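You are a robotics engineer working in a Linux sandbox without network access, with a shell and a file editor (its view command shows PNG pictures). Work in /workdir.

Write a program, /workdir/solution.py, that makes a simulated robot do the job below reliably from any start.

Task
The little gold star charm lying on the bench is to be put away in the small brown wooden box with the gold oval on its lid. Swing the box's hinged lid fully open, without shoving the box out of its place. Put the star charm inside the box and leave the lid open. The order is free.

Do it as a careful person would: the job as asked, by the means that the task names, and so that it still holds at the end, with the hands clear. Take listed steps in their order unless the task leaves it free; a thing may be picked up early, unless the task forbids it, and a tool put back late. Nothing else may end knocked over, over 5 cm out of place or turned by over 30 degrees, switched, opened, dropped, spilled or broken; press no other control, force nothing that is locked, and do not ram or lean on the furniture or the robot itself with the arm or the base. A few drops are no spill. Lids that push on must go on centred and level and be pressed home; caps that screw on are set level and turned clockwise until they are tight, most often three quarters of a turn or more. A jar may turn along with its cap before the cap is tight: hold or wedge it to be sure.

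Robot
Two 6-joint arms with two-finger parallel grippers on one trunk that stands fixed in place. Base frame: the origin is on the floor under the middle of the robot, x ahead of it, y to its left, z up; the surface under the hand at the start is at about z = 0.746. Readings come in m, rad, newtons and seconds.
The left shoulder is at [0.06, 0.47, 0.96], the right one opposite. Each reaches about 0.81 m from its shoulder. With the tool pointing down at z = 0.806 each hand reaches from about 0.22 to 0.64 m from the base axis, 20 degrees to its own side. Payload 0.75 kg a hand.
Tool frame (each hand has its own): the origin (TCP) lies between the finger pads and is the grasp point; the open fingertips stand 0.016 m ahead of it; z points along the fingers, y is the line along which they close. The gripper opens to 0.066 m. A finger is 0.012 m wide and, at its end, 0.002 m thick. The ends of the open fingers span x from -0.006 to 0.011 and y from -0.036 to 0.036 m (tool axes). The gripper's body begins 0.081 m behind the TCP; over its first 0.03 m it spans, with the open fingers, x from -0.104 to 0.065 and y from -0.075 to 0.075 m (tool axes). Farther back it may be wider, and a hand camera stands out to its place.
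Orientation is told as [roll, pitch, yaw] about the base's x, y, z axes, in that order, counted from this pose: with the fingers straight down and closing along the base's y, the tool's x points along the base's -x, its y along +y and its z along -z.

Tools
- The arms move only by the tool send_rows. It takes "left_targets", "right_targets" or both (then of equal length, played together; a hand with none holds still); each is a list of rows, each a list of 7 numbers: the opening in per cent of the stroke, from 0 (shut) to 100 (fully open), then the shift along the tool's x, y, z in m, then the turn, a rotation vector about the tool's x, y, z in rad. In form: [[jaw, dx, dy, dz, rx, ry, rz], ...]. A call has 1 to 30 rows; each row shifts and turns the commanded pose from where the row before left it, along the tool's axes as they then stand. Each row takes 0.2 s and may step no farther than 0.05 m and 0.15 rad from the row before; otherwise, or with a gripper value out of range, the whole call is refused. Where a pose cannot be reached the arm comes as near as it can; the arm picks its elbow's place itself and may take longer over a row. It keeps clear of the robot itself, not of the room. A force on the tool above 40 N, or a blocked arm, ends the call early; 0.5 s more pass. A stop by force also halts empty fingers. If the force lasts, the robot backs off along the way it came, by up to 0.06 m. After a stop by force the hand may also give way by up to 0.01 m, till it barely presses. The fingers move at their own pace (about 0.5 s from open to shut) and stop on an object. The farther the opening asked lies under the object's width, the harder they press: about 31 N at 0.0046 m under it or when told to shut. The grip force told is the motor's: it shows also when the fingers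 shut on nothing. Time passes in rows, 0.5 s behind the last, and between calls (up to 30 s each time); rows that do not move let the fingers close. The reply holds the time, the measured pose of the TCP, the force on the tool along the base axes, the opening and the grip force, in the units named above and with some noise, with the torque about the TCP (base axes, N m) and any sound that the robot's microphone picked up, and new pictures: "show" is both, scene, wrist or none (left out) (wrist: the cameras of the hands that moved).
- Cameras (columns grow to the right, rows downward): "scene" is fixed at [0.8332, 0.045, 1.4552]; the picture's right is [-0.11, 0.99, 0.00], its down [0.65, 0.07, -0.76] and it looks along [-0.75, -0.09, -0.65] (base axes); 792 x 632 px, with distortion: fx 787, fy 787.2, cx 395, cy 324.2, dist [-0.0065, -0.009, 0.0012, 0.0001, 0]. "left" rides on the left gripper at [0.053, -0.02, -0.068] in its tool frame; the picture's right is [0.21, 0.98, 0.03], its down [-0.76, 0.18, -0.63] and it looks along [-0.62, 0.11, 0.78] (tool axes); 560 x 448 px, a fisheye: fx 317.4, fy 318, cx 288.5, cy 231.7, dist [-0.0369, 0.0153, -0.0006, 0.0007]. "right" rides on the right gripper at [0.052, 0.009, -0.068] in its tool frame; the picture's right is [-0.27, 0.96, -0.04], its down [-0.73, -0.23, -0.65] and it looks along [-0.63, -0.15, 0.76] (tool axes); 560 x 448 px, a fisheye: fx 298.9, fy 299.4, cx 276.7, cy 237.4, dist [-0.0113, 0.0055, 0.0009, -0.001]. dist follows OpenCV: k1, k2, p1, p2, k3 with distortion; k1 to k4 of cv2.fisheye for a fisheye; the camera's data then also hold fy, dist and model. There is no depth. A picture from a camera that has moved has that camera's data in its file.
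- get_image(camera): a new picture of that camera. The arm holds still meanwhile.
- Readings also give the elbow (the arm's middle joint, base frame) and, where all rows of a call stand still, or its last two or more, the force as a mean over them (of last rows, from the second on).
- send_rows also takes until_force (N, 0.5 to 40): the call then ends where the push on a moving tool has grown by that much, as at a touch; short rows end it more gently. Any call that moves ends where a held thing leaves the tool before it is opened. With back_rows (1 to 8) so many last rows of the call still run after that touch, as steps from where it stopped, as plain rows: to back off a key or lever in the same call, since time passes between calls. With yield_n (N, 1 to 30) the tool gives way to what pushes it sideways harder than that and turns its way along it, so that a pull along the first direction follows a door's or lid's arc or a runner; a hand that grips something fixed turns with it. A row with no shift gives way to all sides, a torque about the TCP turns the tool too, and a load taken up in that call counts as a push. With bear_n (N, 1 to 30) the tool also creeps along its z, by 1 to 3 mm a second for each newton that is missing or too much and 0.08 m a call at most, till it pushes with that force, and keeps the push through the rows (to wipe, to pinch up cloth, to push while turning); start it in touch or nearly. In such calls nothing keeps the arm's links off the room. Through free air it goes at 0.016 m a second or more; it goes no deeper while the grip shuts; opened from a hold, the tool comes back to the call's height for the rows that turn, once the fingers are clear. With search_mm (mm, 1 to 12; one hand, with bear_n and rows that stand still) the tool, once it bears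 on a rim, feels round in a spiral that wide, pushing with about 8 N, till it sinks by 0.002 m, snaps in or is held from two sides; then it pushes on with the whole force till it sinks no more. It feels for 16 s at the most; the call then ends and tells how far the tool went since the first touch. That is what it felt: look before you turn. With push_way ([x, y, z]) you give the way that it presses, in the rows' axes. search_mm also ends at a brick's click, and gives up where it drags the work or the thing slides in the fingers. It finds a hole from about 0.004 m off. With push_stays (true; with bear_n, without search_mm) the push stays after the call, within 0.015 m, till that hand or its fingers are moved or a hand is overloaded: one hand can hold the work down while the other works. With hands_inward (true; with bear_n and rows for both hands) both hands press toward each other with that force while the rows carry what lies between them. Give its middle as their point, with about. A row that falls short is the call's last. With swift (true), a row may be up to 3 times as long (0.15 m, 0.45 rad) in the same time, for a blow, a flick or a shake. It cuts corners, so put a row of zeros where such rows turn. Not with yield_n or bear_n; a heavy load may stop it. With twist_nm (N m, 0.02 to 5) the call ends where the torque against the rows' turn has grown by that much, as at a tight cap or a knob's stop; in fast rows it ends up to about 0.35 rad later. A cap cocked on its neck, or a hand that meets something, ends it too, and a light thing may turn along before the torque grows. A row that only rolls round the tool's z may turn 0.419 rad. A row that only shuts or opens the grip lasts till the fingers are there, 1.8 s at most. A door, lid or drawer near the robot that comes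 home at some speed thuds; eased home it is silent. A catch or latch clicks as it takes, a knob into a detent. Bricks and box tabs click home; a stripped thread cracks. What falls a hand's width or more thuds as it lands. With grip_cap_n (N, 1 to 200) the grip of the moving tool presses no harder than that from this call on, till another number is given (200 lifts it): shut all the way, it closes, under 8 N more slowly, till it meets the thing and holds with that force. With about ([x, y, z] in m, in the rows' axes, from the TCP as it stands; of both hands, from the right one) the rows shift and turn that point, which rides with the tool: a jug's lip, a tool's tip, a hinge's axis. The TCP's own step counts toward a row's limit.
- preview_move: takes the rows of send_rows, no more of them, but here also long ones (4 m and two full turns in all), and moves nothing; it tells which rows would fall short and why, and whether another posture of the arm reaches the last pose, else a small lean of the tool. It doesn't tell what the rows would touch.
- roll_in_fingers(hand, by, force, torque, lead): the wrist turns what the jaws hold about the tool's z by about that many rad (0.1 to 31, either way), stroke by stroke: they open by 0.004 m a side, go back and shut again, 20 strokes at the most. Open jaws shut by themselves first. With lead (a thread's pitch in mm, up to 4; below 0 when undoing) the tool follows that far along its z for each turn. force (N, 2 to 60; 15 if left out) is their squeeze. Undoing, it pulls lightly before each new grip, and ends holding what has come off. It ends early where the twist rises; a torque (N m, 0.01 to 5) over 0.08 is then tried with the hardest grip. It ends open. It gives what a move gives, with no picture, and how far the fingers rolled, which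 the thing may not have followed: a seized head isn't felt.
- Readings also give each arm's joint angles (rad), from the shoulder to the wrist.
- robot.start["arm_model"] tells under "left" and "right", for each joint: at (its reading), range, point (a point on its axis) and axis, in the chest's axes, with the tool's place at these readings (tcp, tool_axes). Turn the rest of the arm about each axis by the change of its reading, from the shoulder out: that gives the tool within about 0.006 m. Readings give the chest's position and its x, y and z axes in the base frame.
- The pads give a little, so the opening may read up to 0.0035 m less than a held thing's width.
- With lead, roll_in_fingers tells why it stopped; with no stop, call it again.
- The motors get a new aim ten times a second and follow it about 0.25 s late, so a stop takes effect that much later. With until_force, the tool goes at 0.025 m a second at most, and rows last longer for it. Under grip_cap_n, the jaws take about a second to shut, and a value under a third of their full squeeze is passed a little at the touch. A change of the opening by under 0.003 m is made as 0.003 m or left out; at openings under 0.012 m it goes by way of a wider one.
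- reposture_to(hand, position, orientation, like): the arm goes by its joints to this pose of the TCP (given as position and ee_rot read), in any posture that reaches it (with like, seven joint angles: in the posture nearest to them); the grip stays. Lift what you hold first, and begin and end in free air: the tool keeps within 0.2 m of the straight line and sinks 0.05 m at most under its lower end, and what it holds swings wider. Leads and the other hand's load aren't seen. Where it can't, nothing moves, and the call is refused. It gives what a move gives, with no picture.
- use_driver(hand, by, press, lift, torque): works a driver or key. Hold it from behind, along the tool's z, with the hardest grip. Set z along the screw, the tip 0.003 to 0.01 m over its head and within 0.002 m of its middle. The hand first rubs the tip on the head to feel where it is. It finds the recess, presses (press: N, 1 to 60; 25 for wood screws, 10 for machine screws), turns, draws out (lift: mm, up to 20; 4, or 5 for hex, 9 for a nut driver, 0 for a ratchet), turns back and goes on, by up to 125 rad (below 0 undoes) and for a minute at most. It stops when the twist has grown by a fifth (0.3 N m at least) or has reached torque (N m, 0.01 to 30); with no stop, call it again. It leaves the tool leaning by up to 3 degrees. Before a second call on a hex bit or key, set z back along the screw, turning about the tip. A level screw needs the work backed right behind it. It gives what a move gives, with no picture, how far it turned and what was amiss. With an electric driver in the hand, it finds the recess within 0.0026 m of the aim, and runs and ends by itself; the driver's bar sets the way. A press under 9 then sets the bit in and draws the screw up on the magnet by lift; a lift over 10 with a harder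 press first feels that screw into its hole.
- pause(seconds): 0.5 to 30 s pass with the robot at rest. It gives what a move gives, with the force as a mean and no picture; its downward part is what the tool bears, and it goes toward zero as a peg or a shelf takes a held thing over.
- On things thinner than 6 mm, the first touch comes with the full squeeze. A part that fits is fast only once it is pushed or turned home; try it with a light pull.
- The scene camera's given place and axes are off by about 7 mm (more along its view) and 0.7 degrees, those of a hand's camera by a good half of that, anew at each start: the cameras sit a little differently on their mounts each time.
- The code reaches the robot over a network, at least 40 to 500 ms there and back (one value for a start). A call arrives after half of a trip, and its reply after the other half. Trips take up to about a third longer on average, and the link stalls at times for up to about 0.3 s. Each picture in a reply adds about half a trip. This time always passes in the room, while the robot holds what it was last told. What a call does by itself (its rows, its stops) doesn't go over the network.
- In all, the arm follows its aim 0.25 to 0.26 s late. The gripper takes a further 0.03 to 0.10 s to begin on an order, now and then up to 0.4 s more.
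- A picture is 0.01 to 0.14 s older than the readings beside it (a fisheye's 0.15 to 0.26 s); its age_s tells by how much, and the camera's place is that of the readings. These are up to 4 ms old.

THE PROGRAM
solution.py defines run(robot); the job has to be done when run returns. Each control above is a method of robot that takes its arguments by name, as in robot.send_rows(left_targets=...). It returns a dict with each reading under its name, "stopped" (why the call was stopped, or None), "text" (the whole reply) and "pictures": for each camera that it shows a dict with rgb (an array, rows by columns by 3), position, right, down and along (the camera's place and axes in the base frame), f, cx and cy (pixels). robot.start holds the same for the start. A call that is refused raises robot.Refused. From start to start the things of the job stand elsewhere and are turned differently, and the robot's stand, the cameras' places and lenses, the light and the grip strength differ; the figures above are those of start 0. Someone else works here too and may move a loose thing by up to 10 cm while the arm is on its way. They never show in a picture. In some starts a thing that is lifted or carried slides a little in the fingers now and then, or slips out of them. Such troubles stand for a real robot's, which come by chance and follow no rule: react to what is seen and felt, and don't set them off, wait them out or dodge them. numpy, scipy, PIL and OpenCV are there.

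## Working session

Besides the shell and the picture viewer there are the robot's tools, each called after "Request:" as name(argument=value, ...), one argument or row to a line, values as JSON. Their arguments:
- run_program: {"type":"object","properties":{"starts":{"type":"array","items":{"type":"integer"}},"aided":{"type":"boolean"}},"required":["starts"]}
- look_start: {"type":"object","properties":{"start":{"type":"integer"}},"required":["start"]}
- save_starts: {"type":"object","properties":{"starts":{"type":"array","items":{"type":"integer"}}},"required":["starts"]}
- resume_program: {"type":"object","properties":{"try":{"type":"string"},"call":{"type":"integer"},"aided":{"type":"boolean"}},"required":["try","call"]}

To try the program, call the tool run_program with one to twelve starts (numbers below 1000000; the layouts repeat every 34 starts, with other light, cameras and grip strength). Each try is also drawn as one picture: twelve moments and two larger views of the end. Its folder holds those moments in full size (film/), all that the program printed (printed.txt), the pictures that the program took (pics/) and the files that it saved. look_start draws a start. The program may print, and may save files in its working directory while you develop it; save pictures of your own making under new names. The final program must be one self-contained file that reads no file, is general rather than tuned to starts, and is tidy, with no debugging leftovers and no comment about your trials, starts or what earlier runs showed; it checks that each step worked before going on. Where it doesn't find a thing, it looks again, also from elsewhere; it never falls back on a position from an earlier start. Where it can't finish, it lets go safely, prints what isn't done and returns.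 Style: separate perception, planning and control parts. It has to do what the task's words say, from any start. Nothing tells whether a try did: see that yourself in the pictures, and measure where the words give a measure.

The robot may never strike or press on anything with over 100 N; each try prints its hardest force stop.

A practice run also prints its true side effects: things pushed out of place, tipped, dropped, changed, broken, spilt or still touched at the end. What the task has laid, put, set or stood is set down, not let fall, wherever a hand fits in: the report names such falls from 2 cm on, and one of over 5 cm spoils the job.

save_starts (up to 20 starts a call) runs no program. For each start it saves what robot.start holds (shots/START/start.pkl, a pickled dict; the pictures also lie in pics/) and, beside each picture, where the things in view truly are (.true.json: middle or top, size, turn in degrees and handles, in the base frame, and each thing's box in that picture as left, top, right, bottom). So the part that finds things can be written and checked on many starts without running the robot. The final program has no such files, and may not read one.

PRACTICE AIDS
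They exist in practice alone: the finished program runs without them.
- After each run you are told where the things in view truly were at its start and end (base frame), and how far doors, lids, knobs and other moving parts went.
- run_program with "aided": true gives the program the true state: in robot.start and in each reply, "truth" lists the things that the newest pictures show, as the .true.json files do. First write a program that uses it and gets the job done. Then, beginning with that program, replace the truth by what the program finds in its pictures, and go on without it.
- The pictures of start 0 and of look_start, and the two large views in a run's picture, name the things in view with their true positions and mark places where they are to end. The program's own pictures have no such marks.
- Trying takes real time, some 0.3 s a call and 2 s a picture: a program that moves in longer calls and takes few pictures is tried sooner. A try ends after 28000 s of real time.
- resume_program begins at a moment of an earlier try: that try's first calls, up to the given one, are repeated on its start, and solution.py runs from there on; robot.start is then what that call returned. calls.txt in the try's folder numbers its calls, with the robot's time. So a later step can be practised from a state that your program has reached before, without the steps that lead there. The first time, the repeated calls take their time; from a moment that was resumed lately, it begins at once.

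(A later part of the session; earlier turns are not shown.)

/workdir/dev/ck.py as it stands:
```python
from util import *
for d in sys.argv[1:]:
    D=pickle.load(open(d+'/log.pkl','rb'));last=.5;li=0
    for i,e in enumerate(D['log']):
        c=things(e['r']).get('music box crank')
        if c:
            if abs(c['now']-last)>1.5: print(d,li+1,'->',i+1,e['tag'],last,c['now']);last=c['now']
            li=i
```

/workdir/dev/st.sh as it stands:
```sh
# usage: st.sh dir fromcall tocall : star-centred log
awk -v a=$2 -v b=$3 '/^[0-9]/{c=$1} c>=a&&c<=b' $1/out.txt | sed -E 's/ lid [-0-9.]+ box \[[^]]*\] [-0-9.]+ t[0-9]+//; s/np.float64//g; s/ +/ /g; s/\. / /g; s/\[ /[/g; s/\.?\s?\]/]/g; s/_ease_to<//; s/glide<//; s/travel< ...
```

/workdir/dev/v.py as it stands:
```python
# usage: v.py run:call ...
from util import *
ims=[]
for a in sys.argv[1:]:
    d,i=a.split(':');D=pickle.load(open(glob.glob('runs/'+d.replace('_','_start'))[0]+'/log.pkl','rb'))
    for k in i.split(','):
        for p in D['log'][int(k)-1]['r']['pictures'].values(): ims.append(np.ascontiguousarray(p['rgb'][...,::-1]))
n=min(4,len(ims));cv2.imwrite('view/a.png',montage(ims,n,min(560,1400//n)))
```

Request:
run_program(
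  starts=[4,8,9,11,12,13,16,18],
  aided=true,
)

```text
start 4: the program ran to its end; ended at 136 s after 70 calls; force stops 0; side effects: none; picture: runs/040_start4/film.png
truly, at the start (base frame, m): music box lid middle [0.339, -0.028, 0.825], turned to 12.0 degrees (shut 0.0, open 100.0); star charm middle [0.276, -0.157, 0.751], turned 132.0 degrees; music box middle [0.34, -0.028, 0.779], turned 82.0 degrees; music box crank middle [0.404, -0.02, 0.778], turned to 0.5 degrees (shut 0.0, open 360.0); ring middle [0.497, 0.037, 0.755], turned -53.0 degrees; nail drill switch middle [0.492, 0.254, 0.778], slid to 0.0 (shut 0.0, open 0.008); ring middle [0.526, 0.058, 0.756], turned -53.0 degrees; nail drill middle [0.495, 0.251, 0.761], turned -40.0 degrees; ring dish middle [0.538, 0.012, 0.754], turned -53.0 degrees; nail polish cap middle [0.598, 0.181, 0.803], turned -102.0 degrees; bangle middle [0.549, -0.003, 0.757], turned -53.0 degrees; felt cleaning pad middle [0.581, 0.113, 0.762]; nail drill bit middle [0.562, 0.195, 0.76], turned to 0.0 degrees (shut 0.0, open 360.0); nail polish bottle middle [0.598, 0.181, 0.772], turned -102.0 degrees; nail polish cap middle [0.618, 0.234, 0.803], turned -94.0 degrees; brush washer key middle [0.495, -0.278, 0.776], slid to -0.0 (shut 0.0, open 0.002)
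truly, at the end (base frame, m): music box lid middle [0.286, -0.019, 0.854], turned to 100.0 degrees (shut 0.0, open 100.0); music box middle [0.339, -0.026, 0.779], turned 83.0 degrees; water jug middle [0.499, -0.41, 0.811], turned -116.0 degrees; bag sealer arm middle [0.341, -0.638, 0.815], turned to -0.0 degrees (shut 0.0, open 18.0); gel brush middle [0.607, 0.36, 0.828], turned -96.0 degrees; gel brush middle [0.604, 0.334, 0.828], turned -96.0 degrees; brush washer key middle [0.495, -0.278, 0.776], slid to -0.0 (shut 0.0, open 0.002); emery board middle [0.526, 0.436, 0.75], turned -93.0 degrees; tin of wax middle [0.543, -0.491, 0.765], turned -96.0 degrees; loose nail tip middle [0.517, 0.336, 0.751], turned 29.0 degrees; nail drill switch middle [0.492, 0.254, 0.778], slid to 0.0 (shut 0.0, open 0.008); emery board middle [0.561, 0.447, 0.75], turned -103.0 degrees; tin of wax middle [0.535, -0.566, 0.765], turned -96.0 degrees; brush washer mat middle [0.563, -0.276, 0.782], turned to -0.0 degrees (shut 0.0, open 360.0); nail drill middle [0.495, 0.251, 0.761], turned -40.0 degrees; gel brush pot middle [0.605, 0.347, 0.791], turned -96.0 degrees
truly, parts that move: music box lid turns from 0 (shut) to 100 (open) degrees: 12 at the start, 12 to 100 on the way, 100 at the end; music box crank turns from 0 (shut) to 360 (open) degrees: 0.5 at the start, 0.5 to 0.6 on the way, 0.6 at the end; nail drill switch slides from 0 (shut) to 8 (open) mm: 0 at the start, 0 to 0 on the way, 0 at the end; nail drill bit turns from 0 (shut) to 360 (open) degrees: 0 at the start, 0 to 0 on the way, 0 at the end; brush washer key slides from 0 (shut) to 2 (open) mm: -0 at the start, -0 to -0 on the way, -0 at the end; brush washer mat turns from 0 (shut) to 360 (open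) degrees: -0 at the start, -0 to -0 on the way, -0 at the end; ultrasonic cleaner key slides from 0 (shut) to 2 (open) mm: -0 at the start, -0 to -0 on the way, -0 at the end; music box swan turns from 0 (shut) to 360 (open) degrees: -0 at the start, -0.1 to -0 on the way, -0.1 at the end
The lid is open and the star lies in the box.

start 8: the program ran to its end; ended at 180 s after 92 calls; force stops 0; side effects: none; picture: runs/040_start8/film.png
truly, at the start (base frame, m): music box lid middle [0.382, 0.213, 0.826], turned to 9.1 degrees (shut 0.0, open 100.0); star charm middle [0.368, -0.005, 0.755], turned -41.0 degrees; music box middle [0.382, 0.212, 0.783], turned 10.0 degrees; music box crank middle [0.41, 0.154, 0.782], turned to 0.5 degrees (shut 0.0, open 360.0); nail drill switch middle [0.471, 0.307, 0.782], slid to 0.0 (shut 0.0, open 0.008); nail polish cap middle [0.539, 0.3, 0.807], turned -61.0 degrees; brush washer key middle [0.464, -0.153, 0.78], slid to -0.0 (shut 0.0, open 0.002); nail drill middle [0.472, 0.304, 0.765], turned -66.0 degrees; gel brush middle [0.559, 0.446, 0.832], turned -92.0 degrees; gel brush middle [0.56, 0.473, 0.832], turned -92.0 degrees; nail polish cap middle [0.585, 0.338, 0.807], turned -102.0 degrees; loose nail tip middle [0.472, 0.442, 0.754], turned 33.0 degrees; nail polish cap middle [0.582, 0.384, 0.807], turned -116.0 degrees; nail polish bottle middle [0.539, 0.3, 0.775], turned -61.0 degrees; nail drill bit middle [0.508, 0.223, 0.763], turned to 0.0 degrees (shut 0.0, open 360.0); brush washer mat middle [0.532, -0.155, 0.785], turned to -0.0 degrees (shut 0.0, open 360.0)
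truly, at the end (base frame, m): music box lid middle [0.368, 0.272, 0.857], turned to 99.9 degrees (shut 0.0, open 100.0); star charm middle [0.335, 0.23, 0.783], turned -8.0 degrees; music box middle [0.378, 0.219, 0.783], turned 10.0 degrees; bag sealer arm middle [0.371, -0.542, 0.818], turned to -0.0 degrees (shut 0.0, open 18.0); gel brush middle [0.559, 0.446, 0.832], turned -92.0 degrees; gel brush middle [0.56, 0.473, 0.832], turned -92.0 degrees; bag sealer middle [0.371, -0.56, 0.778], turned -92.0 degrees; packing board middle [0.293, -0.538, 0.764], turned -91.0 degrees; loose nail tip middle [0.472, 0.442, 0.754], turned 33.0 degrees; nail drill switch middle [0.471, 0.307, 0.782], slid to 0.0 (shut 0.0, open 0.008); gel brush pot middle [0.559, 0.46, 0.794], turned -92.0 degrees; nail polish cap middle [0.582, 0.384, 0.807], turned -116.0 degrees; water jug middle [0.511, -0.303, 0.814], turned -112.0 degrees; nail polish cap middle [0.539, 0.3, 0.807], turned -61.0 degrees; loose nail tip middle [0.507, 0.431, 0.754], turned -72.0 degrees; emery board middle [0.474, 0.542, 0.754], turned -89.0 degrees
truly, parts that move: music box lid turns from 0 (shut) to 100 (open) degrees: 9.1 at the start, 8.2 to 100 on the way, 99.9 at the end; music box crank turns from 0 (shut) to 360 (open) degrees: 0.5 at the start, 0.5 to 2.1 on the way, 2.1 at the end; nail drill switch slides from 0 (shut) to 8 (open) mm: 0 at the start, 0 to 0 on the way, 0 at the end; brush washer key slides from 0 (shut) to 2 (open) mm: -0 at the start, -0 to -0 on the way, -0 at the end; nail drill bit turns from 0 (shut) to 360 (open) degrees: 0 at the start, 0 to 0 on the way, 0 at the end; brush washer mat turns from 0 (shut) to 360 (open) degrees: -0 at the start, -0 to -0 on the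 way, -0 at the end; bag sealer arm turns from 0 (shut) to 18 (open) degrees: -0 at the start, -0 to -0 on the way, -0 at the end; music box swan turns from 0 (shut) to 360 (open) degrees: 0 at the start, 0 to 0 on the way, -0 at the end
The lid is open and the star lies in the box.

start 9: the program ran to its end; ended at 180 s after 96 calls; force stops 0; side effects: none; picture: runs/040_start9/film.png
truly, at the start (base frame, m): music box lid middle [0.3, 0.078, 0.828], turned to 7.4 degrees (shut 0.0, open 100.0); star charm middle [0.324, -0.109, 0.758], turned -41.0 degrees; music box middle [0.299, 0.078, 0.786], turned -104.0 degrees; music box swan middle [0.299, 0.078, 0.79], turned to 0.0 degrees (shut 0.0, open 360.0); music box crank middle [0.235, 0.076, 0.785], turned to 0.5 degrees (shut 0.0, open 360.0); nail drill bit middle [0.404, 0.297, 0.766], turned to 0.0 degrees (shut 0.0, open 360.0); brush washer key middle [0.597, -0.077, 0.783], slid to -0.0 (shut 0.0, open 0.002); nail drill switch middle [0.471, 0.359, 0.785], slid to 0.0 (shut 0.0, open 0.008); ring middle [0.548, 0.199, 0.762], turned -81.0 degrees; water jug middle [0.594, -0.259, 0.818], turned -107.0 degrees; nail drill middle [0.469, 0.357, 0.768], turned -137.0 degrees; bangle middle [0.574, 0.143, 0.763], turned -81.0 degrees; ring dish middle [0.572, 0.161, 0.761], turned -81.0 degrees; ring middle [0.583, 0.205, 0.762], turned -81.0 degrees; make-up brush middle [0.596, -0.01, 0.765], turned 3.0 degrees; felt cleaning pad middle [0.591, 0.27, 0.768]
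truly, at the end (base frame, m): music box lid middle [0.351, 0.062, 0.861], turned to 99.5 degrees (shut 0.0, open 100.0); star charm middle [0.308, 0.033, 0.786], turned 57.0 degrees; music box middle [0.299, 0.075, 0.786], turned -104.0 degrees; bag sealer arm middle [0.474, -0.51, 0.821], turned to -0.0 degrees (shut 0.0, open 18.0); nail drill switch middle [0.471, 0.359, 0.785], slid to 0.0 (shut 0.0, open 0.008); packing board middle [0.396, -0.512, 0.767], turned -87.0 degrees; gel brush middle [0.579, 0.491, 0.835], turned -87.0 degrees; gel brush middle [0.577, 0.518, 0.835], turned -87.0 degrees; nail drill middle [0.469, 0.357, 0.768], turned -137.0 degrees; bag sealer middle [0.475, -0.528, 0.781], turned -87.0 degrees; loose nail tip middle [0.492, 0.48, 0.757], turned 38.0 degrees; nail drill bit middle [0.404, 0.297, 0.766], turned to 0.0 degrees (shut 0.0, open 360.0); nail polish cap middle [0.579, 0.352, 0.81], turned -41.0 degrees; loose nail tip middle [0.528, 0.472, 0.757], turned -67.0 degrees; nail polish cap middle [0.607, 0.431, 0.81], turned -111.0 degrees; gel brush pot middle [0.578, 0.504, 0.798], turned -87.0 degrees
truly, parts that move: music box lid turns from 0 (shut) to 100 (open) degrees: 7.4 at the start, 7.4 to 100 on the way, 99.5 at the end; music box swan turns from 0 (shut) to 360 (open) degrees: 0 at the start, -0.2 to 0 on the way, -0.1 at the end; music box crank turns from 0 (shut) to 360 (open) degrees: 0.5 at the start, 0.5 to 4.1 on the way, 4.1 at the end; nail drill bit turns from 0 (shut) to 360 (open) degrees: 0 at the start, 0 to 0 on the way, 0 at the end; brush washer key slides from 0 (shut) to 2 (open) mm: -0 at the start, -0 to -0 on the way, -0 at the end; nail drill switch slides from 0 (shut) to 8 (open)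 mm: 0 at the start, 0 to 0 on the way, 0 at the end; bag sealer arm turns from 0 (shut) to 18 (open) degrees: -0 at the start, -0 to -0 on the way, -0 at the end; brush washer mat turns from 0 (shut) to 360 (open) degrees: -0 at the start, -0 to -0 on the way, -0 at the end
Setback: the work is not where it was.
The lid is open and the star lies in the box.

start 11: the program ran to its end; ended at 228 s after 119 calls; force stops 0; side effects: none; picture: runs/040_start11/film.png
truly, at the start (base frame, m): music box lid middle [0.302, -0.064, 0.828], turned to 17.3 degrees (shut 0.0, open 100.0); star charm middle [0.234, -0.204, 0.751], turned 62.0 degrees; music box middle [0.303, -0.062, 0.779], turned 153.0 degrees; music box crank middle [0.316, 0.001, 0.778], turned to 0.5 degrees (shut 0.0, open 360.0); water jug middle [0.424, -0.381, 0.81], turned -122.0 degrees; brush washer key middle [0.403, -0.236, 0.776], slid to -0.0 (shut 0.0, open 0.002); brush washer mat middle [0.471, -0.235, 0.781], turned to -0.0 degrees (shut 0.0, open 360.0); brush washer middle [0.457, -0.235, 0.786], turned -89.0 degrees; ring middle [0.529, 0.076, 0.754], turned -99.0 degrees; bangle middle [0.537, 0.016, 0.756], turned -99.0 degrees; ring dish middle [0.54, 0.033, 0.753], turned -99.0 degrees; felt cleaning pad middle [0.557, 0.123, 0.761]; nail drill switch middle [0.474, 0.27, 0.777], slid to 0.0 (shut 0.0, open 0.008); ring middle [0.565, 0.07, 0.755], turned -99.0 degrees; make-up brush middle [0.507, -0.075, 0.758], turned -16.0 degrees; nail drill middle [0.477, 0.267, 0.76], turned -36.0 degrees
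truly, at the end (base frame, m): music box lid middle [0.277, -0.116, 0.853], turned to 100.0 degrees (shut 0.0, open 100.0); star charm middle [0.263, -0.065, 0.779], turned -101.0 degrees; music box middle [0.303, -0.069, 0.779], turned 151.0 degrees; water jug middle [0.424, -0.381, 0.81], turned -122.0 degrees; bag sealer arm middle [0.313, -0.626, 0.814], turned to -0.0 degrees (shut 0.0, open 18.0); gel brush middle [0.585, 0.37, 0.827], turned -96.0 degrees; tin of wax middle [0.515, -0.481, 0.765], turned -96.0 degrees; emery board middle [0.505, 0.446, 0.75], turned -93.0 degrees; tin of wax middle [0.507, -0.555, 0.765], turned -96.0 degrees; nail drill switch middle [0.474, 0.27, 0.777], slid to 0.0 (shut 0.0, open 0.008); loose nail tip middle [0.495, 0.346, 0.75], turned 29.0 degrees; brush washer key middle [0.403, -0.236, 0.776], slid to -0.0 (shut 0.0, open 0.002); emery board middle [0.54, 0.457, 0.75], turned -103.0 degrees; gel brush pot middle [0.583, 0.357, 0.79], turned -96.0 degrees; nail drill middle [0.477, 0.267, 0.76], turned -36.0 degrees; brush washer mat middle [0.471, -0.235, 0.781], turned to -0.0 degrees (shut 0.0, open 360.0)
truly, parts that move: music box lid turns from 0 (shut) to 100 (open) degrees: 17.3 at the start, 17 to 100 on the way, 100 at the end; music box crank turns from 0 (shut) to 360 (open) degrees: 0.5 at the start, 0.5 to 0.7 on the way, 0.7 at the end; brush washer key slides from 0 (shut) to 2 (open) mm: -0 at the start, -0 to -0 on the way, -0 at the end; brush washer mat turns from 0 (shut) to 360 (open) degrees: -0 at the start, -0 to -0 on the way, -0 at the end; nail drill switch slides from 0 (shut) to 8 (open) mm: 0 at the start, 0 to 0 on the way, 0 at the end; wax warmer dial turns from 0 (shut) to 120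 (open) degrees: 0 at the start, 0 to 0 on the way, 0 at the end; bag sealer arm turns from 0 (shut) to 18 (open) degrees: -0 at the start, -0 to -0 on the way, -0 at the end; music box swan turns from 0 (shut) to 360 (open) degrees: 0 at the start, 0 to 0.1 on the way, 0.1 at the end
Setback: the star is not in sight.
The lid is open and the star lies in the box.

start 12: the program ran to its end; ended at 213 s after 127 calls; force stops 0; side effects: none; picture: runs/040_start12/film.png
truly, at the start (base frame, m): music box lid middle [0.373, 0.126, 0.818], turned to 9.8 degrees (shut 0.0, open 100.0); star charm middle [0.314, -0.077, 0.746], turned -152.0 degrees; music box middle [0.372, 0.126, 0.774], turned -164.0 degrees; music box crank middle [0.338, 0.181, 0.773], turned to 0.5 degrees (shut 0.0, open 360.0); nail drill switch middle [0.443, 0.317, 0.773], slid to 0.0 (shut 0.0, open 0.008); nail drill middle [0.446, 0.315, 0.756], turned -43.0 degrees; nail drill bit middle [0.511, 0.255, 0.754], turned to 0.0 degrees (shut 0.0, open 360.0); nail polish cap middle [0.569, 0.294, 0.798], turned -76.0 degrees; ring middle [0.514, 0.15, 0.75], turned -89.0 degrees; felt cleaning pad middle [0.547, 0.229, 0.756]; nail polish cap middle [0.577, 0.352, 0.798], turned -90.0 degrees; nail polish bottle middle [0.569, 0.294, 0.767], turned -76.0 degrees; ring middle [0.549, 0.151, 0.75], turned -89.0 degrees; nail polish cap middle [0.579, 0.388, 0.798], turned -117.0 degrees; ring dish middle [0.531, 0.108, 0.749], turned -89.0 degrees; brush washer key middle [0.453, -0.148, 0.771], slid to -0.0 (shut 0.0, open 0.002)
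truly, at the end (base frame, m): music box lid middle [0.391, 0.069, 0.849], turned to 98.3 degrees (shut 0.0, open 100.0); star charm middle [0.409, 0.115, 0.781], turned -117.0 degrees; music box middle [0.377, 0.12, 0.774], turned -165.0 degrees; bag sealer arm middle [0.355, -0.536, 0.809], turned to -0.0 degrees (shut 0.0, open 18.0); nail drill switch middle [0.443, 0.317, 0.773], slid to 0.0 (shut 0.0, open 0.008); bag sealer middle [0.354, -0.554, 0.769], turned -92.0 degrees; loose nail tip middle [0.469, 0.447, 0.745], turned 33.0 degrees; nail drill middle [0.446, 0.315, 0.756], turned -43.0 degrees; packing board middle [0.277, -0.531, 0.755], turned -92.0 degrees; water jug middle [0.498, -0.298, 0.806], turned -112.0 degrees; gel brush pot middle [0.557, 0.463, 0.786], turned -92.0 degrees; nail polish cap middle [0.579, 0.388, 0.798], turned -117.0 degrees; loose nail tip middle [0.504, 0.436, 0.745], turned -72.0 degrees; nail polish cap middle [0.577, 0.352, 0.798], turned -90.0 degrees; tin of wax middle [0.544, -0.452, 0.76], turned -92.0 degrees; tin of wax middle [0.547, -0.377, 0.76], turned -92.0 degrees
truly, parts that move: music box lid turns from 0 (shut) to 100 (open) degrees: 9.8 at the start, 9.6 to 100 on the way, 98.3 at the end; music box crank turns from 0 (shut) to 360 (open) degrees: 0.5 at the start, 0.5 to 45.9 on the way, 45.9 at the end; nail drill switch slides from 0 (shut) to 8 (open) mm: 0 at the start, 0 to 0 on the way, 0 at the end; nail drill bit turns from 0 (shut) to 360 (open) degrees: 0 at the start, 0 to 0 on the way, 0 at the end; brush washer key slides from 0 (shut) to 2 (open) mm: -0 at the start, -0 to -0 on the way, -0 at the end; bag sealer arm turns from 0 (shut) to 18 (open) degrees: -0 at the start, -0 to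 -0 on the way, -0 at the end; music box swan turns from 0 (shut) to 360 (open) degrees: 0 at the start, -0.4 to 160.4 on the way, 155.2 at the end; brush washer mat turns from 0 (shut) to 360 (open) degrees: -0 at the start, -0 to -0 on the way, -0 at the end
The lid is open and the star lies in the box.

start 13: the program ran to its end; ended at 136 s after 70 calls; force stops 0; side effects: none; picture: runs/040_start13/film.png
truly, at the start (base frame, m): music box lid middle [0.387, -0.029, 0.822], turned to 6.8 degrees (shut 0.0, open 100.0); star charm middle [0.265, -0.168, 0.752], turned 116.0 degrees; music box middle [0.387, -0.029, 0.78], turned 52.0 degrees; music box swan middle [0.387, -0.029, 0.784], turned to 0.0 degrees (shut 0.0, open 360.0); music box crank middle [0.446, -0.054, 0.779], turned to 0.5 degrees (shut 0.0, open 360.0); nail drill bit middle [0.442, 0.194, 0.76], turned to 0.0 degrees (shut 0.0, open 360.0); nail drill switch middle [0.482, 0.277, 0.778], slid to 0.0 (shut 0.0, open 0.008); ring middle [0.585, 0.102, 0.756], turned -95.0 degrees; brush washer key middle [0.461, -0.176, 0.777], slid to -0.0 (shut 0.0, open 0.002); bangle middle [0.596, 0.042, 0.757], turned -95.0 degrees; nail drill middle [0.48, 0.274, 0.761], turned -116.0 degrees; make-up brush middle [0.524, -0.094, 0.759], turned -13.0 degrees; make-up brush middle [0.56, -0.037, 0.759], turned -5.0 degrees; ring dish middle [0.598, 0.059, 0.754], turned -95.0 degrees; make-up brush middle [0.557, -0.067, 0.759], turned -5.0 degrees; felt cleaning pad middle [0.59, 0.181, 0.762]
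truly, at the end (base frame, m): music box lid middle [0.342, 0.003, 0.854], turned to 99.1 degrees (shut 0.0, open 100.0); star charm middle [0.39, 0.005, 0.78], turned 1.0 degrees; music box middle [0.384, -0.029, 0.78], turned 52.0 degrees; bag sealer arm middle [0.36, -0.573, 0.815], turned to -0.0 degrees (shut 0.0, open 18.0); gel brush middle [0.613, 0.428, 0.828], turned -95.0 degrees; gel brush middle [0.611, 0.402, 0.828], turned -95.0 degrees; packing board middle [0.282, -0.564, 0.761], turned -95.0 degrees; bag sealer middle [0.358, -0.591, 0.775], turned -95.0 degrees; water jug middle [0.548, -0.318, 0.811], turned -163.0 degrees; nail drill switch middle [0.482, 0.277, 0.778], slid to 0.0 (shut 0.0, open 0.008); loose nail tip middle [0.524, 0.403, 0.751], turned 30.0 degrees; tin of wax middle [0.56, -0.424, 0.766], turned -95.0 degrees; tin of wax middle [0.553, -0.498, 0.766], turned -95.0 degrees; emery board middle [0.532, 0.504, 0.751], turned 88.0 degrees; nail drill middle [0.48, 0.274, 0.761], turned -116.0 degrees; loose nail tip middle [0.557, 0.39, 0.751], turned -75.0 degrees
truly, parts that move: music box lid turns from 0 (shut) to 100 (open) degrees: 6.8 at the start, 6.7 to 99.1 on the way, 99.1 at the end; music box swan turns from 0 (shut) to 360 (open) degrees: 0 at the start, -0.3 to 0 on the way, -0.3 at the end; music box crank turns from 0 (shut) to 360 (open) degrees: 0.5 at the start, 0.5 to 3.1 on the way, 3.1 at the end; nail drill bit turns from 0 (shut) to 360 (open) degrees: 0 at the start, 0 to 0 on the way, 0 at the end; nail drill switch slides from 0 (shut) to 8 (open) mm: 0 at the start, 0 to 0 on the way, 0 at the end; brush washer key slides from 0 (shut) to 2 (open) mm: -0 at the start, -0 to -0 on the way, -0 at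 the end; brush washer mat turns from 0 (shut) to 360 (open) degrees: -0 at the start, -0 to -0 on the way, -0 at the end; ultrasonic cleaner key slides from 0 (shut) to 2 (open) mm: -0 at the start, -0 to -0 on the way, -0 at the end
The lid is open and the star lies in the box.

start 16: the program ran to its end; ended at 220 s after 116 calls; force stops 0; side effects: none; picture: runs/040_start16/film.png
truly, at the start (base frame, m): music box lid middle [0.392, 0.1, 0.825], turned to 9.2 degrees (shut 0.0, open 100.0); star charm middle [0.467, -0.082, 0.753], turned 9.0 degrees; music box middle [0.391, 0.1, 0.781], turned -121.0 degrees; music box crank middle [0.329, 0.117, 0.78], turned to 0.5 degrees (shut 0.0, open 360.0); nail drill switch middle [0.531, 0.18, 0.78], slid to 0.0 (shut 0.0, open 0.008); nail drill middle [0.533, 0.178, 0.763], turned -43.0 degrees; loose nail tip middle [0.577, 0.256, 0.753], turned -12.0 degrees
truly, at the end (base frame, m): music box lid middle [0.438, 0.074, 0.856], turned to 99.5 degrees (shut 0.0, open 100.0); star charm middle [0.404, 0.075, 0.781], turned -151.0 degrees; music box middle [0.393, 0.102, 0.781], turned -121.0 degrees; bag sealer arm middle [0.486, -0.674, 0.817], turned to -0.0 degrees (shut 0.0, open 18.0); water jug middle [0.625, -0.434, 0.813], turned -112.0 degrees; emery board middle [0.586, 0.411, 0.753], turned -89.0 degrees; packing board middle [0.407, -0.67, 0.762], turned -91.0 degrees; gel brush middle [0.673, 0.342, 0.83], turned -92.0 degrees; emery board middle [0.621, 0.425, 0.753], turned -99.0 degrees; gel brush middle [0.672, 0.315, 0.83], turned -92.0 degrees; loose nail tip middle [0.592, 0.303, 0.753], turned -40.0 degrees; bag sealer middle [0.485, -0.692, 0.776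], turned -92.0 degrees; nail drill switch middle [0.531, 0.18, 0.78], slid to 0.0 (shut 0.0, open 0.008); loose nail tip middle [0.577, 0.256, 0.753], turned -12.0 degrees; loose nail tip middle [0.641, 0.368, 0.753], turned -37.0 degrees; loose nail tip middle [0.651, 0.444, 0.753], turned 8.0 degrees
truly, parts that move: music box lid turns from 0 (shut) to 100 (open) degrees: 9.2 at the start, 9.1 to 100 on the way, 99.5 at the end; music box crank turns from 0 (shut) to 360 (open) degrees: 0.5 at the start, 0.5 to 4.9 on the way, 4.9 at the end; nail drill switch slides from 0 (shut) to 8 (open) mm: 0 at the start, 0 to 0 on the way, 0 at the end; bag sealer arm turns from 0 (shut) to 18 (open) degrees: -0 at the start, -0 to -0 on the way, -0 at the end; brush washer key slides from 0 (shut) to 2 (open) mm: -0 at the start, -0 to -0 on the way, -0 at the end; brush washer mat turns from 0 (shut) to 360 (open) degrees: -0 at the start, -0 to -0 on the way, -0 at the end; nail drill bit turns from 0 (shut) to 360 (open) degrees: 0 at the start, 0 to 0 on the way, 0 at the end; music box swan turns from 0 (shut) to 360 (open) degrees: 0 at the start, -0.3 to 0 on the way, -0.3 at the end
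Setback: the work is not where it was.
The lid is open and the star lies in the box.

start 18: the program ran to its end; ended at 166 s after 76 calls; force stops 0; side effects: none; picture: runs/040_start18/film.png
truly, at the start (base frame, m): music box lid middle [0.299, 0.012, 0.83], turned to 9.3 degrees (shut 0.0, open 100.0); star charm middle [0.303, -0.126, 0.758], turned -156.0 degrees; music box middle [0.3, 0.012, 0.786], turned 91.0 degrees; music box crank middle [0.362, 0.03, 0.785], turned to 0.5 degrees (shut 0.0, open 360.0); bangle middle [0.5, 0.094, 0.763], turned -134.0 degrees; ring dish middle [0.513, 0.107, 0.76], turned -134.0 degrees; water jug middle [0.528, -0.323, 0.817], turned -144.0 degrees; ring middle [0.531, 0.15, 0.762], turned -134.0 degrees; brush washer key middle [0.537, -0.156, 0.783], slid to -0.0 (shut 0.0, open 0.002); ring middle [0.556, 0.125, 0.762], turned -134.0 degrees; nail drill switch middle [0.404, 0.353, 0.785], slid to 0.0 (shut 0.0, open 0.008); felt cleaning pad middle [0.548, 0.216, 0.768]; nail drill middle [0.408, 0.352, 0.768], turned -23.0 degrees; nail drill bit middle [0.489, 0.317, 0.766], turned to 0.0 degrees (shut 0.0, open 360.0); make-up brush middle [0.578, 0.049, 0.765], turned 52.0 degrees; brush washer mat middle [0.604, -0.168, 0.788], turned to -0.0 degrees (shut 0.0, open 360.0)
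truly, at the end (base frame, m): music box lid middle [0.246, 0.012, 0.86], turned to 100.0 degrees (shut 0.0, open 100.0); star charm middle [0.285, -0.012, 0.786], turned 0.0 degrees; music box middle [0.3, 0.014, 0.786], turned 92.0 degrees; gel brush middle [0.527, 0.437, 0.835], turned -85.0 degrees; bag sealer arm middle [0.461, -0.567, 0.821], turned to -0.0 degrees (shut 0.0, open 18.0); nail drill switch middle [0.404, 0.353, 0.785], slid to 0.0 (shut 0.0, open 0.008); nail drill middle [0.408, 0.352, 0.768], turned -23.0 degrees; gel brush pot middle [0.526, 0.45, 0.797], turned -85.0 degrees; loose nail tip middle [0.441, 0.422, 0.757], turned 40.0 degrees; nail polish cap middle [0.557, 0.378, 0.81], turned -109.0 degrees; emery board middle [0.43, 0.522, 0.757], turned -82.0 degrees; loose nail tip middle [0.477, 0.416, 0.757], turned -65.0 degrees; packing board middle [0.383, -0.573, 0.767], turned -84.0 degrees; water jug middle [0.528, -0.323, 0.817], turned -144.0 degrees; nail polish cap middle [0.561, 0.342, 0.81], turned -82.0 degrees; loose nail tip middle [0.49, 0.485, 0.757], turned -30.0 degrees
truly, parts that move: music box lid turns from 0 (shut) to 100 (open) degrees: 9.3 at the start, 9.2 to 100 on the way, 100 at the end; music box crank turns from 0 (shut) to 360 (open) degrees: 0.5 at the start, 0.5 to 0.6 on the way, 0.6 at the end; brush washer key slides from 0 (shut) to 2 (open) mm: -0 at the start, -0 to -0 on the way, -0 at the end; nail drill switch slides from 0 (shut) to 8 (open) mm: 0 at the start, 0 to 0 on the way, 0 at the end; nail drill bit turns from 0 (shut) to 360 (open) degrees: 0 at the start, 0 to 0 on the way, 0 at the end; brush washer mat turns from 0 (shut) to 360 (open) degrees: -0 at the start, -0 to -0 on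 the way, -0 at the end; bag sealer arm turns from 0 (shut) to 18 (open) degrees: -0 at the start, -0 to -0 on the way, -0 at the end; music box swan turns from 0 (shut) to 360 (open) degrees: -0.1 at the start, -0.1 to -0.1 on the way, -0.1 at the end
The lid is open and the star lies in the box.
```

```bash
cd /workdir && python dev/ck.py runs/040_start12; grep -v -e limber -e travel runs/040_start12/out.txt | sed -E 's/np.float64//g; s/([0-9]\.[0-9]{3})[0-9]+/\1/g; s/<[a-z_<>]* at/ at/; s/  */ /g; s/, /,/g; s/ F \[[^]]*\]//; s/([ ,[])0\./\1./g' | sed '1,/locate_star/s/ star.*//' | cut -c1-170; tail -4 runs/040_start4/out.txt | cut -c1-200; python dev/v.py 040_12:120,126 040_4:69
```

```text
runs/040_start12 29 -> 30 set_jaws<swing_lid<open_lid 0.5 3.1
runs/040_start12 31 -> 32 set_jaws<swing_lid<open_lid 3.1 4.8
runs/040_start12 59 -> 60 set_jaws<swing_lid<open_lid 4.8 25.4
runs/040_start12 73 -> 74 set_jaws<swing_lid<open_lid 25.4 38.2
runs/040_start12 122 -> 123 set_jaws<deliver_star<advance 38.2 45.9
 sight 6 left .87 [-15.9 6. -7.7] [3.2 2.6 1.5] lid 8.6 box [384.1 116.2 753.4] 106.5 lid 9.8 box [.372,.126,.774] -164.0 t0
 k plan_stroke 6 Stroke(hand='left',camera_side=1,slant=0,lean=(0.325),begin=(0.150),end=(0.693)) 
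 sight 12 left .77 [3. 3.5 1. ] [-0.2 .2 .9] lid 8.6 box [386.8 122. 755.7] 106.4 lid 9.8 box [.372,.126,.774] -164.0 t0
13 l glide at [370.4 171.9 847. ] miss [-1.6 -0.4 .5] w 35.9 lid 9.8 box [.372,.126,.774] -164.0 t0
 sight 14 left .74 [1. 1. .] [-0.3 . .2] lid 8.6 box [387.5 123.6 755.1] 106.5 lid 9.8 box [.372,.126,.774] -164.0 t0
15 l glide at [373. 169.7 830. ] miss [-1. .4 -1.6] w 35.9 lid 9.7 box [.373,.125,.774] -165.0 t0
16 l set_jaws at [374.2 168.9 830.3] w 15.9 lid 9.6 box [.372,.124,.774] -164.0 t0
17 l glide at [378.3 151. 872.2] miss [-1.2 .1 -2.8] w 16.1 lid 40.5 box [.375,.125,.774] -165.0 t0
18 l set_jaws at [379.4 151.2 873.1] w 35.9 lid 40.6 box [.375,.125,.774] -165.0 t0
19 l glide at [382.6 143.4 908.6] miss [ .7 .8 -3.4] w 35.9 lid 40.6 box [.375,.125,.774] -165.0 t0
 sight 20 left .85 [-4.5 -4.7 -3.3] [-0.8 .5 -1.3] lid 39.0 box [384.5 123. 757.7] 105.7 lid 40.6 box [.375,.125,.774] -165.0 t0
 k plan_stroke 20 Stroke(hand='left',camera_side=1,slant=0,lean=(0.45),begin=(0.681),end=(1.230)) 
 sight 26 left .88 [ 4. -2.4 -0.4] [-0. .1 -0.4] lid 39.6 box [387.6 120.6 756.7] 105.6 lid 40.6 box [.375,.125,.774] -165.0 t0
27 l glide at [378.9 150.6 891.7] miss [ .1 -1.5 .6] w 35.9 lid 40.6 box [.375,.125,.774] -165.0 t0
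 sight 28 left .81 [.5 .2 .2] [-0.3 . -0.1] lid 39.9 box [388.1 121.4 756.4] 105.4 lid 40.6 box [.375,.125,.774] -165.0 t0
29 l glide at [381.9 145.6 879.8] miss [ .8 -1. 2.2] w 35.9 lid 38.8 box [.376,.124,.774] -165.0 t0
30 l set_jaws at [382.6 144.9 878.3] w 15.9 lid 36.8 box [.376,.123,.774] -165.0 t0
31 l glide at [391.3 106.4 902.9] miss [-1.7 -1.1 -1.1] w 15.6 lid 68.4 box [.376,.123,.774] -165.0 t0
32 l set_jaws at [391.8 106.8 903.3] w 35.6 lid 68.2 box [.376,.123,.774] -165.0 t0
33 l glide at [392.6 103.2 939.2] miss [-0.2 .6 -3.9] w 35.6 lid 68.2 box [.376,.123,.774] -165.0 t0
 sight 34 left .88 [-4.8 -1.7 -0.4] [-0.3 .4 -0.6] lid 67.1 box [384.9 120.9 756.3] 105.0 lid 68.2 box [.376,.123,.774] -165.0 t0
 k plan_stroke 34 Stroke(hand='left',camera_side=1,slant=0,lean=(0.325),begin=(1.170),end=(1.475)) 
 sight 40 left .89 [ 2.1 -2. -0.7] [-0.4 -0.1 .1] lid 67.2 box [386.6 119.7 755.4] 105.1 lid 68.2 box [.376,.123,.774] -165.0 t0
41 l glide at [387.5 115.5 915. ] miss [-0.1 -0.2 -0.6] w 35.6 lid 68.2 box [.376,.123,.774] -165.0 t0
 sight 42 left .88 [ 1. -0.2 -0.1] [-0.6 .2 -0.1] lid 67.4 box [387.9 120.8 755. ] 104.9 lid 68.2 box [.376,.123,.774] -165.0 t0
43 l glide at [390.4 112. 902.3] miss [.2 .1 1.3] w 35.6 lid 68.2 box [.376,.123,.774] -165.0 t0
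44 l set_jaws at [390.9 110.6 902.1] w 15.9 lid 68.3 box [.376,.123,.774] -165.0 t0
45 l glide at [397.8 84.7 907.1] miss [ .2 -0.8 -0.7] w 15.9 lid 86.6 box [.376,.123,.774] -165.0 t0
46 l set_jaws at [398.3 83.9 907. ] w 35.9 lid 86.7 box [.376,.123,.774] -165.0 t0
47 l glide at [398.8 84.7 944.7] miss [ .9 .2 -2.3] w 35.9 lid 86.7 box [.376,.123,.774] -165.0 t0
 sight 48 left .9 [-2.9 .1 -0.2] [-0.2 .5 -0.1] lid 85.8 box [386.3 121.1 754.9] 104.9 lid 86.7 box [.376,.123,.774] -165.0 t0
 k plan_stroke 48 Stroke(hand='left',camera_side=1,slant=0,lean=(0.45),begin=(1.497),end=(1.780)) 
 sight 54 left .88 [ 1.7 -1.1 .9] [-0.4 . . ] lid 85.7 box [387.3 121.6 755. ] 104.9 lid 86.7 box [.376,.123,.774] -165.0 t0
55 l glide at [394.2 91.2 919.1] miss [-1.2 . -1.6] w 35.9 lid 86.7 box [.376,.123,.774] -165.0 t0
 sight 56 left .87 [ .8 -0.9 .2] [-0.5 -0.1 .1] lid 85.7 box [387.8 121.8 754.8] 104.9 lid 86.7 box [.376,.123,.774] -165.0 t0
57 l glide at [397.6 85.2 907.1] miss [-0.1 .2 . ] w 35.9 lid 86.7 box [.376,.123,.774] -165.0 t0
58 l set_jaws at [398.2 83.5 907.8] w 15.9 lid 86.6 box [.376,.122,.774] -165.0 t0
59 l glide at [404.7 59.5 904.5] miss [ .1 .2 -0.4] w 15.9 lid 100.0 box [.376,.121,.775] -165.0 t2
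60 l set_jaws at [404.7 59.4 904.5] w 35.9 lid 97.4 box [.376,.122,.774] -165.0 t0
61 l glide at [402.3 65.5 940.7] miss [-0.7 -0.2 -3.3] w 35.9 lid 97.4 box [.376,.122,.774] -165.0 t0
 sight 62 left .86 [-1.9 .4 -1.2] [-0.1 .1 -0. ] lid 96.7 box [386.4 122.6 754.5] 104.9 lid 97.4 box [.376,.122,.774] -165.0 t0
 k plan_stroke 62 Stroke(hand='left',camera_side=1,slant=0,lean=(0.2),begin=(1.686),end=(1.780)) 
 sight 68 left .88 [-0.5 -0.6 .1] [-0.1 .1 .1] lid 96.7 box [386.1 122.4 754.6] 104.9 lid 97.4 box [.376,.122,.774] -165.0 t0
69 l glide at [398.8 72.4 921. ] miss [-0.7 -0. .2] w 35.9 lid 97.4 box [.376,.122,.774] -165.0 t0
 sight 70 left .87 [ .6 .3 -0.5] [-0.2 .2 .1] lid 96.7 box [387. 122.9 754.4] 105.0 lid 97.4 box [.376,.122,.774] -165.0 t0
71 l glide at [401.8 70. 905.5] miss [ .5 -0. -0.4] w 35.6 lid 97.6 box [.376,.122,.774] -165.0 t0
72 l set_jaws at [402.7 70.3 905.5] w 17.4 lid 98.2 box [.376,.122,.774] -165.0 t0
73 l glide at [404.4 62.4 904.4] miss [-0.4 -0.2 .5] w 15.9 lid 100.0 box [.377,.121,.776] -165.0 t2
74 l set_jaws at [404. 61.7 904.5] w 35.9 lid 98.6 box [.377,.121,.774] -164.0 t0
75 l glide at [403.5 64.4 943.7] miss [ .5 -1.2 -0.6] w 35.9 lid 98.6 box [.377,.121,.774] -164.0 t0
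 sight 76 left .88 [-0.3 -2.1 .1] [-0.2 .1 .6] lid 97.9 box [387.3 121.5 754.5] 105.5 lid 98.6 box [.377,.121,.774] -164.0 t0
 k locate_star 79 [322.7 -77.3 757.5] 1.31 
 k plan_grip 79 Grip(hand='left',corner=1,lean=(-0.300),opening=0.044) cpu3
 k refind_star 85 [329.1 -77.6 757.5] d [ 6.4 -0.3] 0 1.38 
86 l glide at [324.1 -75.5 784.6] miss [1.2 1.2 .5] w 43.9 lid 98.6 box [.377,.121,.774] -164.0 t0 star [.314,-0.077,.746] t0
 k refind_star 87 [330.8 -77.3 757.5] d [1.7 .3] 0 1.43 
88 l glide at [332.2 -80.5 762.9] miss [-0.3 . -0.5] w 43.9 lid 98.6 box [.377,.121,.774] -164.0 t0 star [.314,-0.077,.746] t0
89 l glide at [333. -81.6 759.1] miss [ .5 -1.2 1.6] w 43.7 lid 98.6 box [.377,.121,.774] -164.0 t0 star [.314,-0.077,.746] t0
90 l glide at [333.4 -83. 758.8] miss [ .9 -2.7 5.3] w 43.4 lid 98.6 box [.377,.121,.774] -164.0 t0 star [.314,-0.077,.746] t0
91 l _ease_to at [333.2 -82.9 758.8] w 43.9 lid 98.6 box [.377,.121,.774] -164.0 t0 star [.314,-0.077,.746] t0
 k refind_star 92 [328.4 -76.3 760.9] d [-2.4 1. ] 0 1.39 
93 l glide at [333.8 -84.9 770.4] miss [ .6 -2. -0.5] w 43.9 lid 98.6 box [.377,.121,.774] -164.0 t0 star [.314,-0.077,.746] t0
94 l glide at [331.5 -79.9 764.8] miss [ 1.3 -0.4 -2.1] w 43.9 lid 98.6 box [.377,.121,.774] -164.0 t0 star [.314,-0.077,.746] t0
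95 l glide at [331. -79.5 764.9] miss [ .8 . -2. ] w 43.9 lid 98.6 box [.377,.121,.774] -164.0 t0 star [.314,-0.077,.746] t0
96 l glide at [330.2 -80.3 767.4] miss [ . -0.9 .5] w 43.9 lid 98.6 box [.377,.121,.774] -164.0 t0 star [.314,-0.077,.746] t0
97 l glide at [330.6 -78.5 759.3] miss [ .5 1. -1.5] w 43.9 lid 98.6 box [.377,.121,.774] -164.0 t0 star [.314,-0.077,.746] t0
98 l glide at [331.1 -81.2 759. ] miss [ .9 -1.8 2.1] w 43.7 lid 98.6 box [.377,.121,.774] -164.0 t0 star [.314,-0.077,.746] t0
99 l glide at [331.6 -81.8 758.8] miss [ 1.4 -2.6 5.8] w 43.2 lid 98.6 box [.377,.121,.774] -164.0 t0 star [.314,-0.077,.746] t0
100 l _ease_to at [331.5 -81.9 759.8] w 43.9 lid 98.6 box [.377,.121,.774] -164.0 t0 star [.314,-0.077,.746] t0
 k refind_star 101 [327.4 -76. 761.8] d [-1. .3] 0 1.38 
102 l glide at [331.7 -82.9 773.1] miss [ .2 -1. 1.3] w 43.9 lid 98.6 box [.377,.121,.774] -164.0 t0 star [.314,-0.077,.746] t0
103 l glide at [330.4 -79.3 769.4] miss [ 1.2 -0.2 1.6] w 43.9 lid 98.6 box [.377,.121,.774] -164.0 t0 star [.314,-0.077,.746] t0
104 l glide at [329.4 -79.1 767.5] miss [ .2 . -0.2] w 43.9 lid 98.6 box [.377,.121,.774] -164.0 t0 star [.314,-0.077,.746] t0
105 l glide at [331.4 -81.3 764.5] miss [ 2.3 -2.2 2.6] w 43.9 lid 98.6 box [.377,.121,.774] -164.0 t0 star [.314,-0.077,.746] t0
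106 l glide at [331.3 -79.4 759. ] miss [ 2.1 -0.3 1.2] w 43.9 lid 98.6 box [.377,.121,.774] -164.0 t0 star [.314,-0.077,.746] t0
107 l glide at [331. -79.8 758.9] miss [ 1.9 -0.8 5.1] w 43.2 lid 98.6 box [.377,.121,.774] -164.0 t0 star [.314,-0.077,.746] t0
108 l _ease_to at [331. -79.5 759. ] w 43.9 lid 98.6 box [.377,.121,.774] -164.0 t0 star [.314,-0.077,.746] t0
 k refind_star 109 [328.4 -76.3 761.1] d [ 1. -0.3] 0 1.39 
110 l set_jaws at [331.7 -81.2 759.9] w 24.2 lid 98.6 box [.377,.121,.774] -164.0 t0 star [.313,-0.079,.746] t0
111 l glide at [306.3 -68.1 872.2] miss [-0.2 -0.8 1.1] w 24.2 lid 98.6 box [.377,.121,.774] -164.0 t0 star [.29,-0.067,.86] t1
 k pick_star 111 w 24.2 cpu3
 sight 117 left .84 [4.2 2.2 .7] [ .1 -0.6 -0.1] lid 98.0 box [389.2 123.9 754.8] 105.4 lid 98.6 box [.377,.121,.774] -164.0 t0 star [.409,.137,.854] t36
118 l glide at [427.2 129.8 833.9] miss [ .2 -1.8 1.6] w 24.2 lid 98.6 box [.377,.121,.774] -164.0 t0 star [.411,.127,.823] t36
 sight 119 left .77 [ 1.4 -0.6 .5] [-0.1 -0.4 -0.2] lid 97.9 box [389.3 123.5 754.8] 105.3 lid 98.6 box [.377,.121,.774] -164.0 t0 star [.411,.127,.823] t36
120 l glide at [427.7 124.8 816.9] miss [1.1 .9 1.1] w 24.2 lid 98.6 box [.377,.121,.774] -164.0 t0 star [.411,.122,.807] t36
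121 l glide at [426.5 123.6 815.2] miss [-0.2 -0.2 -0.7] w 24.2 lid 98.6 box [.377,.121,.774] -164.0 t0 star [.41,.121,.805] t36
122 l glide at [427.3 114.9 795.8] miss [1.4 .1 . ] w 24.2 lid 98.9 box [.377,.121,.774] -164.0 t0 star [.41,.112,.785] t36
123 l set_jaws at [428.2 113.3 795.9] w 29.4 lid 98.3 box [.377,.12,.774] -165.0 t0 star [.41,.115,.782] t50
124 l glide at [427.9 144.4 864.7] miss [-0.3 -0.9 .5] w 29.4 lid 98.3 box [.377,.12,.774] -165.0 t0 star [.409,.115,.781] t49
 sight 126 left .88 [-1.9 -4.9 -0.5] [-0.5 -0.1 -0.4] lid 97.3 box [387.7 120.4 754.9] 105.1 lid 98.3 box [.377,.12,.774] -165.0 t0 star [.409,.115,.781] t49
 k star_in_box 126 True 
 k locate_star 126 None 
cpu 17.2
   k star_in_box 69 True 
   k locate_star 69 None 
70 r travel<travel<park at [ 368.  -440.2 1041.8] miss [-1.8 -0.3  2.3] w 66.1 F [12.  2.  2.]  lid 100.0 box [0.339, -0.026, 0.779] 83.0 t0 star [0.322, -0.062, 0.779] t0
cpu 13.0
```

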